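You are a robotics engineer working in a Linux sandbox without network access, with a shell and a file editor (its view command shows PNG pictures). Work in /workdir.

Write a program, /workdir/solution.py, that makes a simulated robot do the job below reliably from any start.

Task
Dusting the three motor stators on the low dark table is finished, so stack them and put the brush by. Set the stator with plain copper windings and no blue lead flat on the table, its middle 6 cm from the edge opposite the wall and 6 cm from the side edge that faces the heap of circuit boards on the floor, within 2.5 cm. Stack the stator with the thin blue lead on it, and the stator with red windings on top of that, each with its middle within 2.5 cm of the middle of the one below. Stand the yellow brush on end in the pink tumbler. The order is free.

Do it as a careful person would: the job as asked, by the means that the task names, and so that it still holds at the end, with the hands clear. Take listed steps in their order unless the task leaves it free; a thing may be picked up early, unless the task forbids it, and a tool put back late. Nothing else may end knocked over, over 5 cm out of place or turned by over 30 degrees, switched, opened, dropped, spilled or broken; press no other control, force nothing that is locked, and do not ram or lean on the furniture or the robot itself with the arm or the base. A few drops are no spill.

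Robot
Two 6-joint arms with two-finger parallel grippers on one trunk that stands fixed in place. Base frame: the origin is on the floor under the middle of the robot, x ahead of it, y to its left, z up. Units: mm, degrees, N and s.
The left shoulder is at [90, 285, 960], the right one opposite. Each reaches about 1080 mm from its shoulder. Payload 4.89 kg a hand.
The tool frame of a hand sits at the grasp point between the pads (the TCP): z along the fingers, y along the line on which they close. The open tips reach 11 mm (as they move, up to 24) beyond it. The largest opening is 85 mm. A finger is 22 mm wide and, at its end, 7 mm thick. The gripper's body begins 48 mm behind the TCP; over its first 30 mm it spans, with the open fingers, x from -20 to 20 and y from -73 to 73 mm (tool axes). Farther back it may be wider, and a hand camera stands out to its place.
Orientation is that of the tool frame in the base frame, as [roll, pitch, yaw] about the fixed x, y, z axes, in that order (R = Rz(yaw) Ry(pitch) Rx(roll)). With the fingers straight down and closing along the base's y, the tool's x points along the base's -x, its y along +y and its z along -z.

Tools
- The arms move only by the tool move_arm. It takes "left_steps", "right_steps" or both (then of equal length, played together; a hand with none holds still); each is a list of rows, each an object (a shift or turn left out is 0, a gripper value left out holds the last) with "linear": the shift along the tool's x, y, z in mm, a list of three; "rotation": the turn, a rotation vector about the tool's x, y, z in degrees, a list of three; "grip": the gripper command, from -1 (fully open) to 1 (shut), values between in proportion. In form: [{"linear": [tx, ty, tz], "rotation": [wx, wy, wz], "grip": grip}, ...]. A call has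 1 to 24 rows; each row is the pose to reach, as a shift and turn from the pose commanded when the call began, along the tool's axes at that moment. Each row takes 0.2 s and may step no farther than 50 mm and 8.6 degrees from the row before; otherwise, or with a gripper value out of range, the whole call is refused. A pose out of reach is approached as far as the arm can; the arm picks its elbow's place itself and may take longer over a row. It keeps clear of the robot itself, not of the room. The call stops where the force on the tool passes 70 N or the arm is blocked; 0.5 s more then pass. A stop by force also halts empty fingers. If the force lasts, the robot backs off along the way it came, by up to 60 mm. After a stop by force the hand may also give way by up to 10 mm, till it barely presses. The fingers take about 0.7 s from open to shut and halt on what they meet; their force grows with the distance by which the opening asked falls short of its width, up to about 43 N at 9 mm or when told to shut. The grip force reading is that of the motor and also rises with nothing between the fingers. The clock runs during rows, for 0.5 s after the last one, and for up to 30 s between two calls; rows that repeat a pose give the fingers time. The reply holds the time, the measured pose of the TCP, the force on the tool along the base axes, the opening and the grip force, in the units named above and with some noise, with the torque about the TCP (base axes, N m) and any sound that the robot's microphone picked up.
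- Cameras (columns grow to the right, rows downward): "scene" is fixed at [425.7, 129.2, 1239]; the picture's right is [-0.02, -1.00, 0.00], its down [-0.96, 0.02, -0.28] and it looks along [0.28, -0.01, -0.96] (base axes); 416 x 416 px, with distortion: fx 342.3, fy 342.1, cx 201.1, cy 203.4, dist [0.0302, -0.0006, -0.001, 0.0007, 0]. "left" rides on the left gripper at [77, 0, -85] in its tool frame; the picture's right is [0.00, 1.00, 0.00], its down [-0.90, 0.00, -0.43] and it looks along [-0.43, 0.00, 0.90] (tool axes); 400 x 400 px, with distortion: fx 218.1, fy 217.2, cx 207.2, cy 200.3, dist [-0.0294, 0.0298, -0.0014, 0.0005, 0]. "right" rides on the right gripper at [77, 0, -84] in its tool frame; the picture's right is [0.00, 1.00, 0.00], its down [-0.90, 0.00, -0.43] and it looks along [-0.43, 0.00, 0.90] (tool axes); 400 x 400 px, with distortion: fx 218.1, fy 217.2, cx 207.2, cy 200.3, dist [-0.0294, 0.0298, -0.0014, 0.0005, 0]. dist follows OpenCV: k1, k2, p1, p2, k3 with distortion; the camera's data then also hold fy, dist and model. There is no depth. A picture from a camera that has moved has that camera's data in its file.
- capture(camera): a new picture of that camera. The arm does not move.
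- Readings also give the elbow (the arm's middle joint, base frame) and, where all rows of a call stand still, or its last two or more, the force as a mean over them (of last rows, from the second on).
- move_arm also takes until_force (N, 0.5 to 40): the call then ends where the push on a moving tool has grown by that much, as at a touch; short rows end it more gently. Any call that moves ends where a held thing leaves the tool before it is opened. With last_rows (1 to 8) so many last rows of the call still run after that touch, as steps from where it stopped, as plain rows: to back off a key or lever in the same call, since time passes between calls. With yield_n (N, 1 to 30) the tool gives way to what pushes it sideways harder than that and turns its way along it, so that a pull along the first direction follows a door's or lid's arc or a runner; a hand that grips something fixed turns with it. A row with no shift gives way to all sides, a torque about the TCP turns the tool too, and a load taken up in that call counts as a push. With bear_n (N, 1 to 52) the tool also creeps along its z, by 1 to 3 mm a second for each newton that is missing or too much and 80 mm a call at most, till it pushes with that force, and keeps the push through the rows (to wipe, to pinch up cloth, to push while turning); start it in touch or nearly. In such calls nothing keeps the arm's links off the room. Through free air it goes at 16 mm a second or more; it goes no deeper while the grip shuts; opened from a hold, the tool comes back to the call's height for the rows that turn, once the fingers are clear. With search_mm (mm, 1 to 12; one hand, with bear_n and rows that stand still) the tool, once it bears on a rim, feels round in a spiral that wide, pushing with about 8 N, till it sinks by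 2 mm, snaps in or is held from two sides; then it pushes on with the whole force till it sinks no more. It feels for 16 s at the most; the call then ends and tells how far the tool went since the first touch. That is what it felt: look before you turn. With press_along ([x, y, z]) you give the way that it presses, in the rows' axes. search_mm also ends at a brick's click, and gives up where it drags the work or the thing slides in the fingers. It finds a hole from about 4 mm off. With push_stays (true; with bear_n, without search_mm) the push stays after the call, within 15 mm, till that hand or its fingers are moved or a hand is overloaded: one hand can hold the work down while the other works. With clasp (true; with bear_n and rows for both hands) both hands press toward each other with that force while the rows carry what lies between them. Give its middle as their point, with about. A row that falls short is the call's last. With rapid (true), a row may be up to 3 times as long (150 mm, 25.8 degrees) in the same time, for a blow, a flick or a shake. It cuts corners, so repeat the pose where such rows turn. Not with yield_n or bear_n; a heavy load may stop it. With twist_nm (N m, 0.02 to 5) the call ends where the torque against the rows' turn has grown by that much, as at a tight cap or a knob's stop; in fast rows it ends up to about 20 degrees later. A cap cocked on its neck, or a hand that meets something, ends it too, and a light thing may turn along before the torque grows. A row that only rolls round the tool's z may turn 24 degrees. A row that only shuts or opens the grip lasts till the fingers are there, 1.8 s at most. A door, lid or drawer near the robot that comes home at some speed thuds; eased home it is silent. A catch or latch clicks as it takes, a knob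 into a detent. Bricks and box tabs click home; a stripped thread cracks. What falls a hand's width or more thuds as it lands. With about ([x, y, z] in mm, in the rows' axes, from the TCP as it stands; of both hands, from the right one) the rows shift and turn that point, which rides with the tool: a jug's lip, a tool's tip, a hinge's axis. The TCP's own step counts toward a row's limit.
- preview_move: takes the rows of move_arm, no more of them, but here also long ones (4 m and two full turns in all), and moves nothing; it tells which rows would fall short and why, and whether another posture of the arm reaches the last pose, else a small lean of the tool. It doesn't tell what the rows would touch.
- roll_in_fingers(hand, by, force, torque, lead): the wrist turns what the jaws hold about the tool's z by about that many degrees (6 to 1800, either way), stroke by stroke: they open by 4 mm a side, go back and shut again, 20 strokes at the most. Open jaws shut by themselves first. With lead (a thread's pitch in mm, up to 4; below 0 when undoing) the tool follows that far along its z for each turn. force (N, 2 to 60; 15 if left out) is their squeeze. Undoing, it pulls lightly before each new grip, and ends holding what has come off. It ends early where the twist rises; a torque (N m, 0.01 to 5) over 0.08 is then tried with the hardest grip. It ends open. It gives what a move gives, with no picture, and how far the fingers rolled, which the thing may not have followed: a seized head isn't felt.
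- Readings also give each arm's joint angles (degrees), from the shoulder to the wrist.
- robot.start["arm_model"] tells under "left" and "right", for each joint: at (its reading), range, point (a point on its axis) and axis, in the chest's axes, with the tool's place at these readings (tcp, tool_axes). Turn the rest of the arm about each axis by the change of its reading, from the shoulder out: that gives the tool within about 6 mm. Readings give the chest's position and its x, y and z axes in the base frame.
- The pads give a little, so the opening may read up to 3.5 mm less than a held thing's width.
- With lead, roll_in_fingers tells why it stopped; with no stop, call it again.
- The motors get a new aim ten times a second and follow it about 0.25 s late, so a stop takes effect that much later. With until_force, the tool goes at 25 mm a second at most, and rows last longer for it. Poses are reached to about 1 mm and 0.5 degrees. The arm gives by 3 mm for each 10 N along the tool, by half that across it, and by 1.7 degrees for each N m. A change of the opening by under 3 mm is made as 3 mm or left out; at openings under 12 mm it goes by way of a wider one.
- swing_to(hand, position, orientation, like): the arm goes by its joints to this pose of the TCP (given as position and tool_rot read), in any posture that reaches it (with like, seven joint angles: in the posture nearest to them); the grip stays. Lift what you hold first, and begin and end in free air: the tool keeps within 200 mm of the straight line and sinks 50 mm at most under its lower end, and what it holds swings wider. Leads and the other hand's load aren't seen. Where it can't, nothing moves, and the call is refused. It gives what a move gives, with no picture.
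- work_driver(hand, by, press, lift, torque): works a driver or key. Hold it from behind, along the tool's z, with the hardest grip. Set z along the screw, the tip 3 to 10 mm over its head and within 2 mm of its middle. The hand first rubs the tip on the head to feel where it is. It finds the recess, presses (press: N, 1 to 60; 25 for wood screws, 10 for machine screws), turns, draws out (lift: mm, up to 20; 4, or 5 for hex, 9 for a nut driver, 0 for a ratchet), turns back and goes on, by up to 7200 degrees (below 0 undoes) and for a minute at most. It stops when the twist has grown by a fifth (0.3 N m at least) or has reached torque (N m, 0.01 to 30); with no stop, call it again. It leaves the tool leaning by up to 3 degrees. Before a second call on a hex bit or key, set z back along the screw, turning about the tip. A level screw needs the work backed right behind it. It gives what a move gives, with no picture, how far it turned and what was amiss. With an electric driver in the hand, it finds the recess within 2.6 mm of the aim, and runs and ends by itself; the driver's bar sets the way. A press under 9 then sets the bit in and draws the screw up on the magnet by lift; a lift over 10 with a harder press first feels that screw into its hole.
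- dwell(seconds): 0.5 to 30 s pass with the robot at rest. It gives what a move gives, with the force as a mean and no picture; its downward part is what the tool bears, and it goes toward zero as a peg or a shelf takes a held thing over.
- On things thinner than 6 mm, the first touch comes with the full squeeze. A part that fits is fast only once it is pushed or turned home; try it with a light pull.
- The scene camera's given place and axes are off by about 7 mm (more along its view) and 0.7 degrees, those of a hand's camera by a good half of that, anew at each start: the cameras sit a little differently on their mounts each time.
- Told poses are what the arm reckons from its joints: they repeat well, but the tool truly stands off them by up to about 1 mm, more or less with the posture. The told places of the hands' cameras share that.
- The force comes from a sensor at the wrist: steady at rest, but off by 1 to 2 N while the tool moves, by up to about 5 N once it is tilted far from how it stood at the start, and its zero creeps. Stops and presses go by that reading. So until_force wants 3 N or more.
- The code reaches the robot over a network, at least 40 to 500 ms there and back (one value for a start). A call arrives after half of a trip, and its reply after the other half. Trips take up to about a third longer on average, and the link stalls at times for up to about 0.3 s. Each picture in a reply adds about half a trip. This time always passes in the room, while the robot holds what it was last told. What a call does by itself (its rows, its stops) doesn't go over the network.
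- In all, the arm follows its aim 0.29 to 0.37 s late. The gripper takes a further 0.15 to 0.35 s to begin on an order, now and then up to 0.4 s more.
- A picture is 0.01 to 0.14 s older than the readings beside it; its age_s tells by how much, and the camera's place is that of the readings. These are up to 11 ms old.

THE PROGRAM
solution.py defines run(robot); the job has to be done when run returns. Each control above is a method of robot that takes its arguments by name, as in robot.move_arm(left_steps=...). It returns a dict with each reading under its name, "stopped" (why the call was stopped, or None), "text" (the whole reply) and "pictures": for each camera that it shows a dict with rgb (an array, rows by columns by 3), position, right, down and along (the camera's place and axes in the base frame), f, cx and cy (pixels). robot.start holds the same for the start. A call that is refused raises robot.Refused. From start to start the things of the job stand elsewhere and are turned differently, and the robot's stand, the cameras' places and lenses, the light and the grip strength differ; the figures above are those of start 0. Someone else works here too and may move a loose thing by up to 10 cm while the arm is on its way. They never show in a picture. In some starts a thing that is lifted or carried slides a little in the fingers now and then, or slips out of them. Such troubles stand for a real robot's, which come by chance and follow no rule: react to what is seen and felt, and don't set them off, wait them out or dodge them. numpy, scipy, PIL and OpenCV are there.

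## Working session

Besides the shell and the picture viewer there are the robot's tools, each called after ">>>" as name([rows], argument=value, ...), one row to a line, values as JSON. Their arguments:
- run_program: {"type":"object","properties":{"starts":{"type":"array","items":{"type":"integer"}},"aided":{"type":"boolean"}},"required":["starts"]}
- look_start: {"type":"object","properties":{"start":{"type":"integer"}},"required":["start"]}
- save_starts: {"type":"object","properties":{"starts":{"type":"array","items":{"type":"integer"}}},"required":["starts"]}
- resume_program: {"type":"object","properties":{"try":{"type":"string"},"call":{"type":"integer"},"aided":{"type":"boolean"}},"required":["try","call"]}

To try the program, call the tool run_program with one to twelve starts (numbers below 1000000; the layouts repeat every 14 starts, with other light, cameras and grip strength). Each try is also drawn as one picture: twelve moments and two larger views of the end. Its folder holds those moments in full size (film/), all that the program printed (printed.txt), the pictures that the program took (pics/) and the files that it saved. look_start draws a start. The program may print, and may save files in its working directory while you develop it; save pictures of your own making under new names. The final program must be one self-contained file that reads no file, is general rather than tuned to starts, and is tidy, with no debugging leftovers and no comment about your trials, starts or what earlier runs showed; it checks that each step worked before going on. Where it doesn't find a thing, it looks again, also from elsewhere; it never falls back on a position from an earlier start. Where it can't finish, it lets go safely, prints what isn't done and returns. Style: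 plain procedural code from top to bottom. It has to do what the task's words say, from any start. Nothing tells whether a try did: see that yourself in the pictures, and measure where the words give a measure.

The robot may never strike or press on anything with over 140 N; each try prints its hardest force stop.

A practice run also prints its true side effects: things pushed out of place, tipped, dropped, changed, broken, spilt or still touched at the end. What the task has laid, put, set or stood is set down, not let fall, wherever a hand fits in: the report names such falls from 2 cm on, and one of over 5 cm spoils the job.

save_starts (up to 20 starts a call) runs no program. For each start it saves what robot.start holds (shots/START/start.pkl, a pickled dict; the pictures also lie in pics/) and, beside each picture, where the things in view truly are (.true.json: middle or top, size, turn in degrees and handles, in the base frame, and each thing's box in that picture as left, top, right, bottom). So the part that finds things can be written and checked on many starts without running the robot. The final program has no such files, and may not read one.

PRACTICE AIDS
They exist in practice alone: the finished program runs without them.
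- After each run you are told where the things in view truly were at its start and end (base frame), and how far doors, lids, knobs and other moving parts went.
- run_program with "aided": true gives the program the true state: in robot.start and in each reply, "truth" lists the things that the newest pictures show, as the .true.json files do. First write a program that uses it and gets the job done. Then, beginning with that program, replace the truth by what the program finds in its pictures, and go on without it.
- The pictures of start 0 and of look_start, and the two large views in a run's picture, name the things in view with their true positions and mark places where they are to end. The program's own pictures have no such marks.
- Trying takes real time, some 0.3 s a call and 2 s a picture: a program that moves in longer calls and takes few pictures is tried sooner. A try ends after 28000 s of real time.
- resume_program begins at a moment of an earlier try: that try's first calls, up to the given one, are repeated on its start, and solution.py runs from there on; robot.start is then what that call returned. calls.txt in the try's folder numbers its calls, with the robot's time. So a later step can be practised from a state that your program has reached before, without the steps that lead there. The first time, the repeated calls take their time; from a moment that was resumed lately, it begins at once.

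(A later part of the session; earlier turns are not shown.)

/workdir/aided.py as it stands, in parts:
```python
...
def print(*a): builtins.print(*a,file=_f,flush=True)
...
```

View /tmp/end328.png

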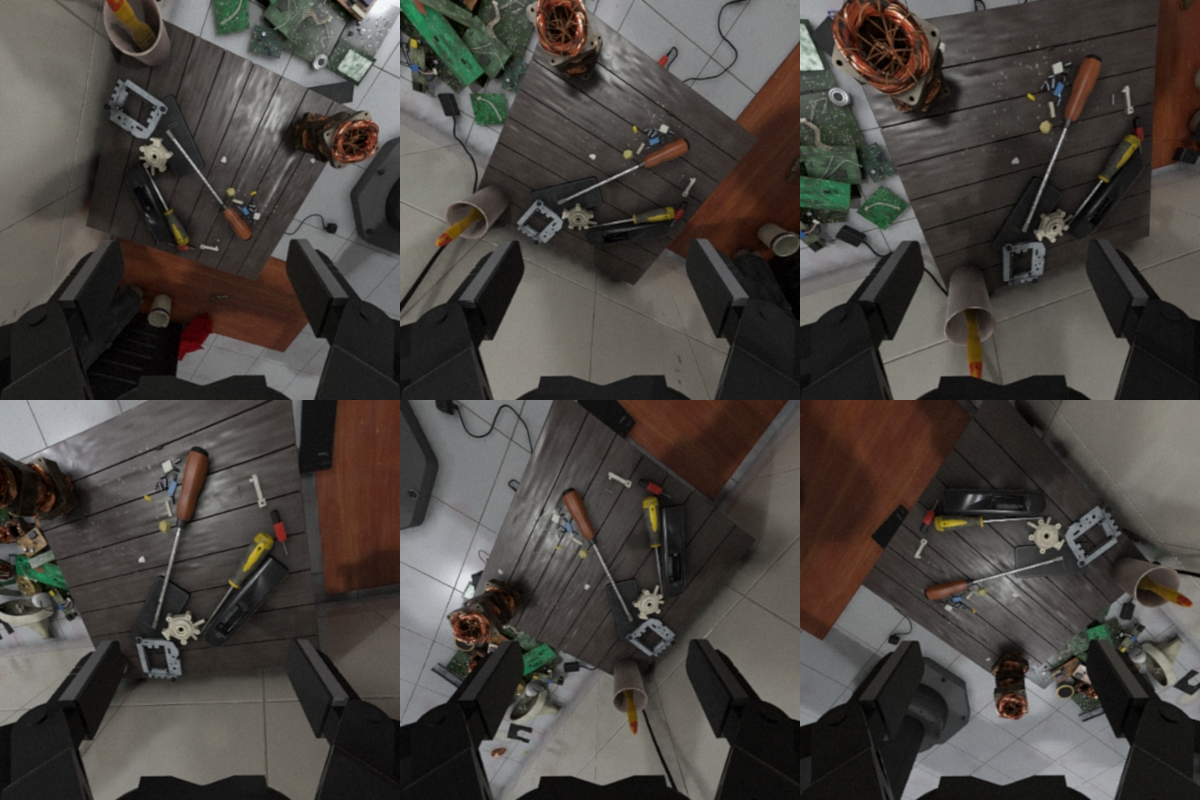

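View /tmp/aborts.png

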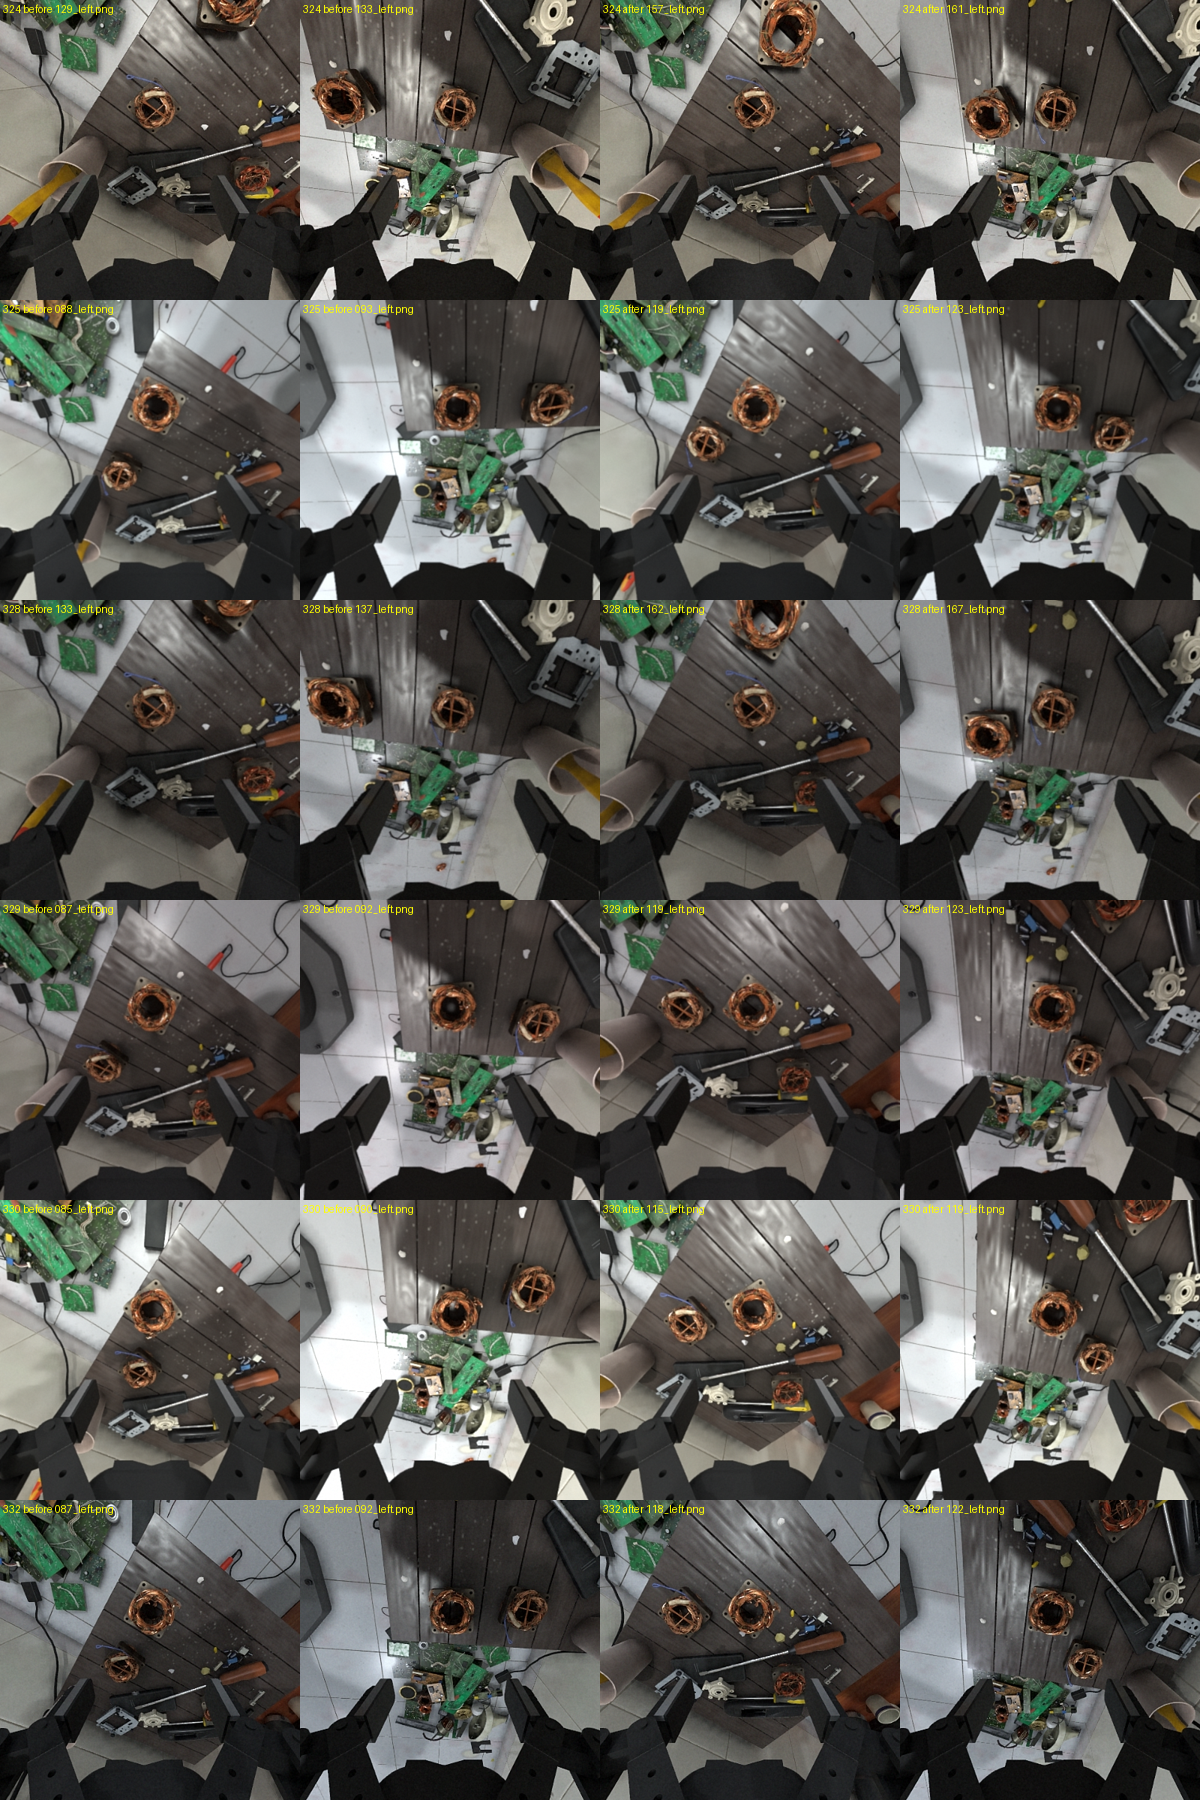

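```bash
cd /workdir && python3 - <<'E'
import glob,re
from PIL import Image, ImageDraw
def pics(d): return sorted(glob.glob(d+'/pics/*.png'))
W=Image.new('RGB',(5*300,2*300))
for r,(n,pat) in enumerate(((308,r'pmmmCmm(C)mmmmmC'),(311,r'pmmmCmmCm(C)mmmmmmC'))):
    d=f'runs/035_start{n}'
    L=[l.split() for l in open(d+'/calls.txt')]
    s=''.join('m' if l[3]=='move_arm' else 'C' if l[3]=='capture' else 'p' for l in L)
    m=re.search(pat,s); k=s[:m.start(1)].count('C')+3; P=pics(d)
    print(n,[' '.join(l) for l in L[m.start(1):m.start(1)+7]])
    for c,j in enumerate((k-4,k-1,k,k+7,k+8) if n==311 else (k-3,k-1,k,k+7,k+8)):
        im=Image.open(P[j]).convert('RGB').resize((300,300)); ImageDraw.Draw(im).text((3,3),f'{n} {P[j].split("/")[-1]}',fill='yellow'); W.paste(im,(300*c,300*r))
W.save('/tmp/slips.png')
E
cmp solution.py final_v36.py && python3 -m py_compile solution.py && echo ok
```

```text
308 ['155 307.4 s capture', '156 308.9 s move_arm', '157 310.6 s move_arm', '158 312.5 s move_arm', '159 314.0 s move_arm', '160 316.9 s move_arm', '161 317.1 s capture']
311 ['148 266.0 s capture', '149 268.1 s move_arm', '150 269.6 s move_arm', '151 271.3 s move_arm', '152 273.0 s move_arm', '153 274.3 s move_arm', '154 276.8 s move_arm']
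ok
```

View /tmp/slips.png

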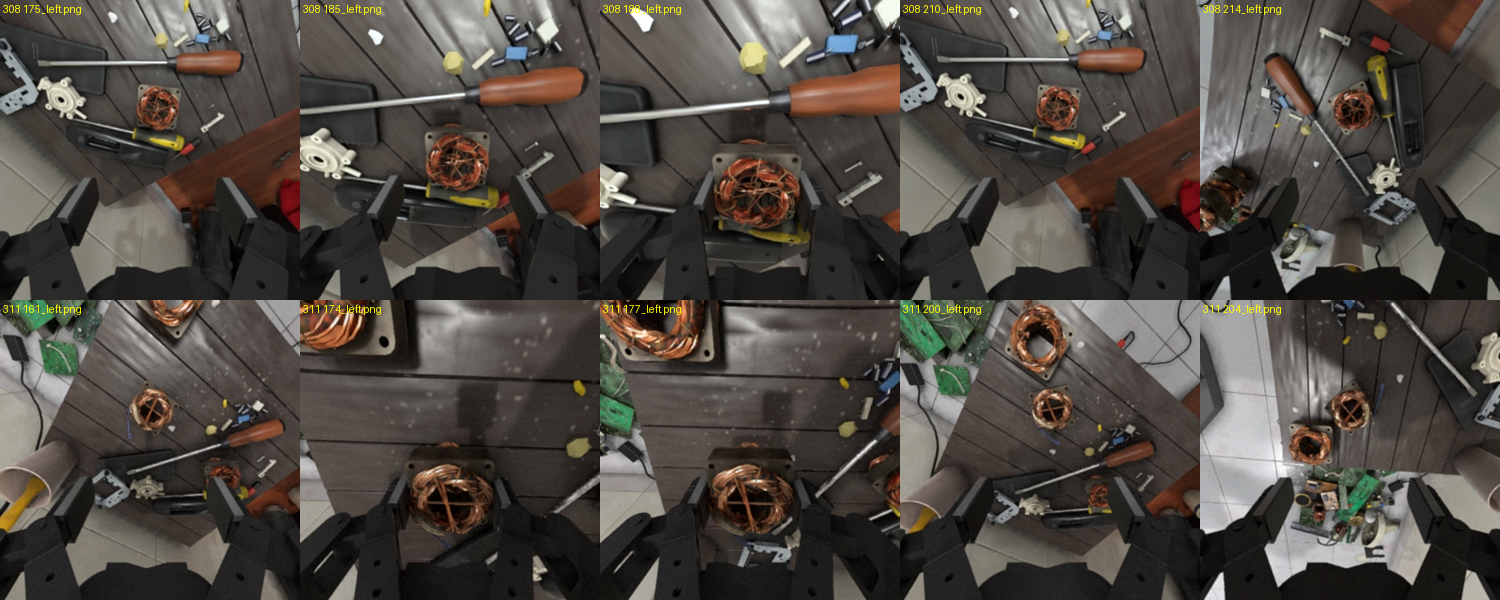

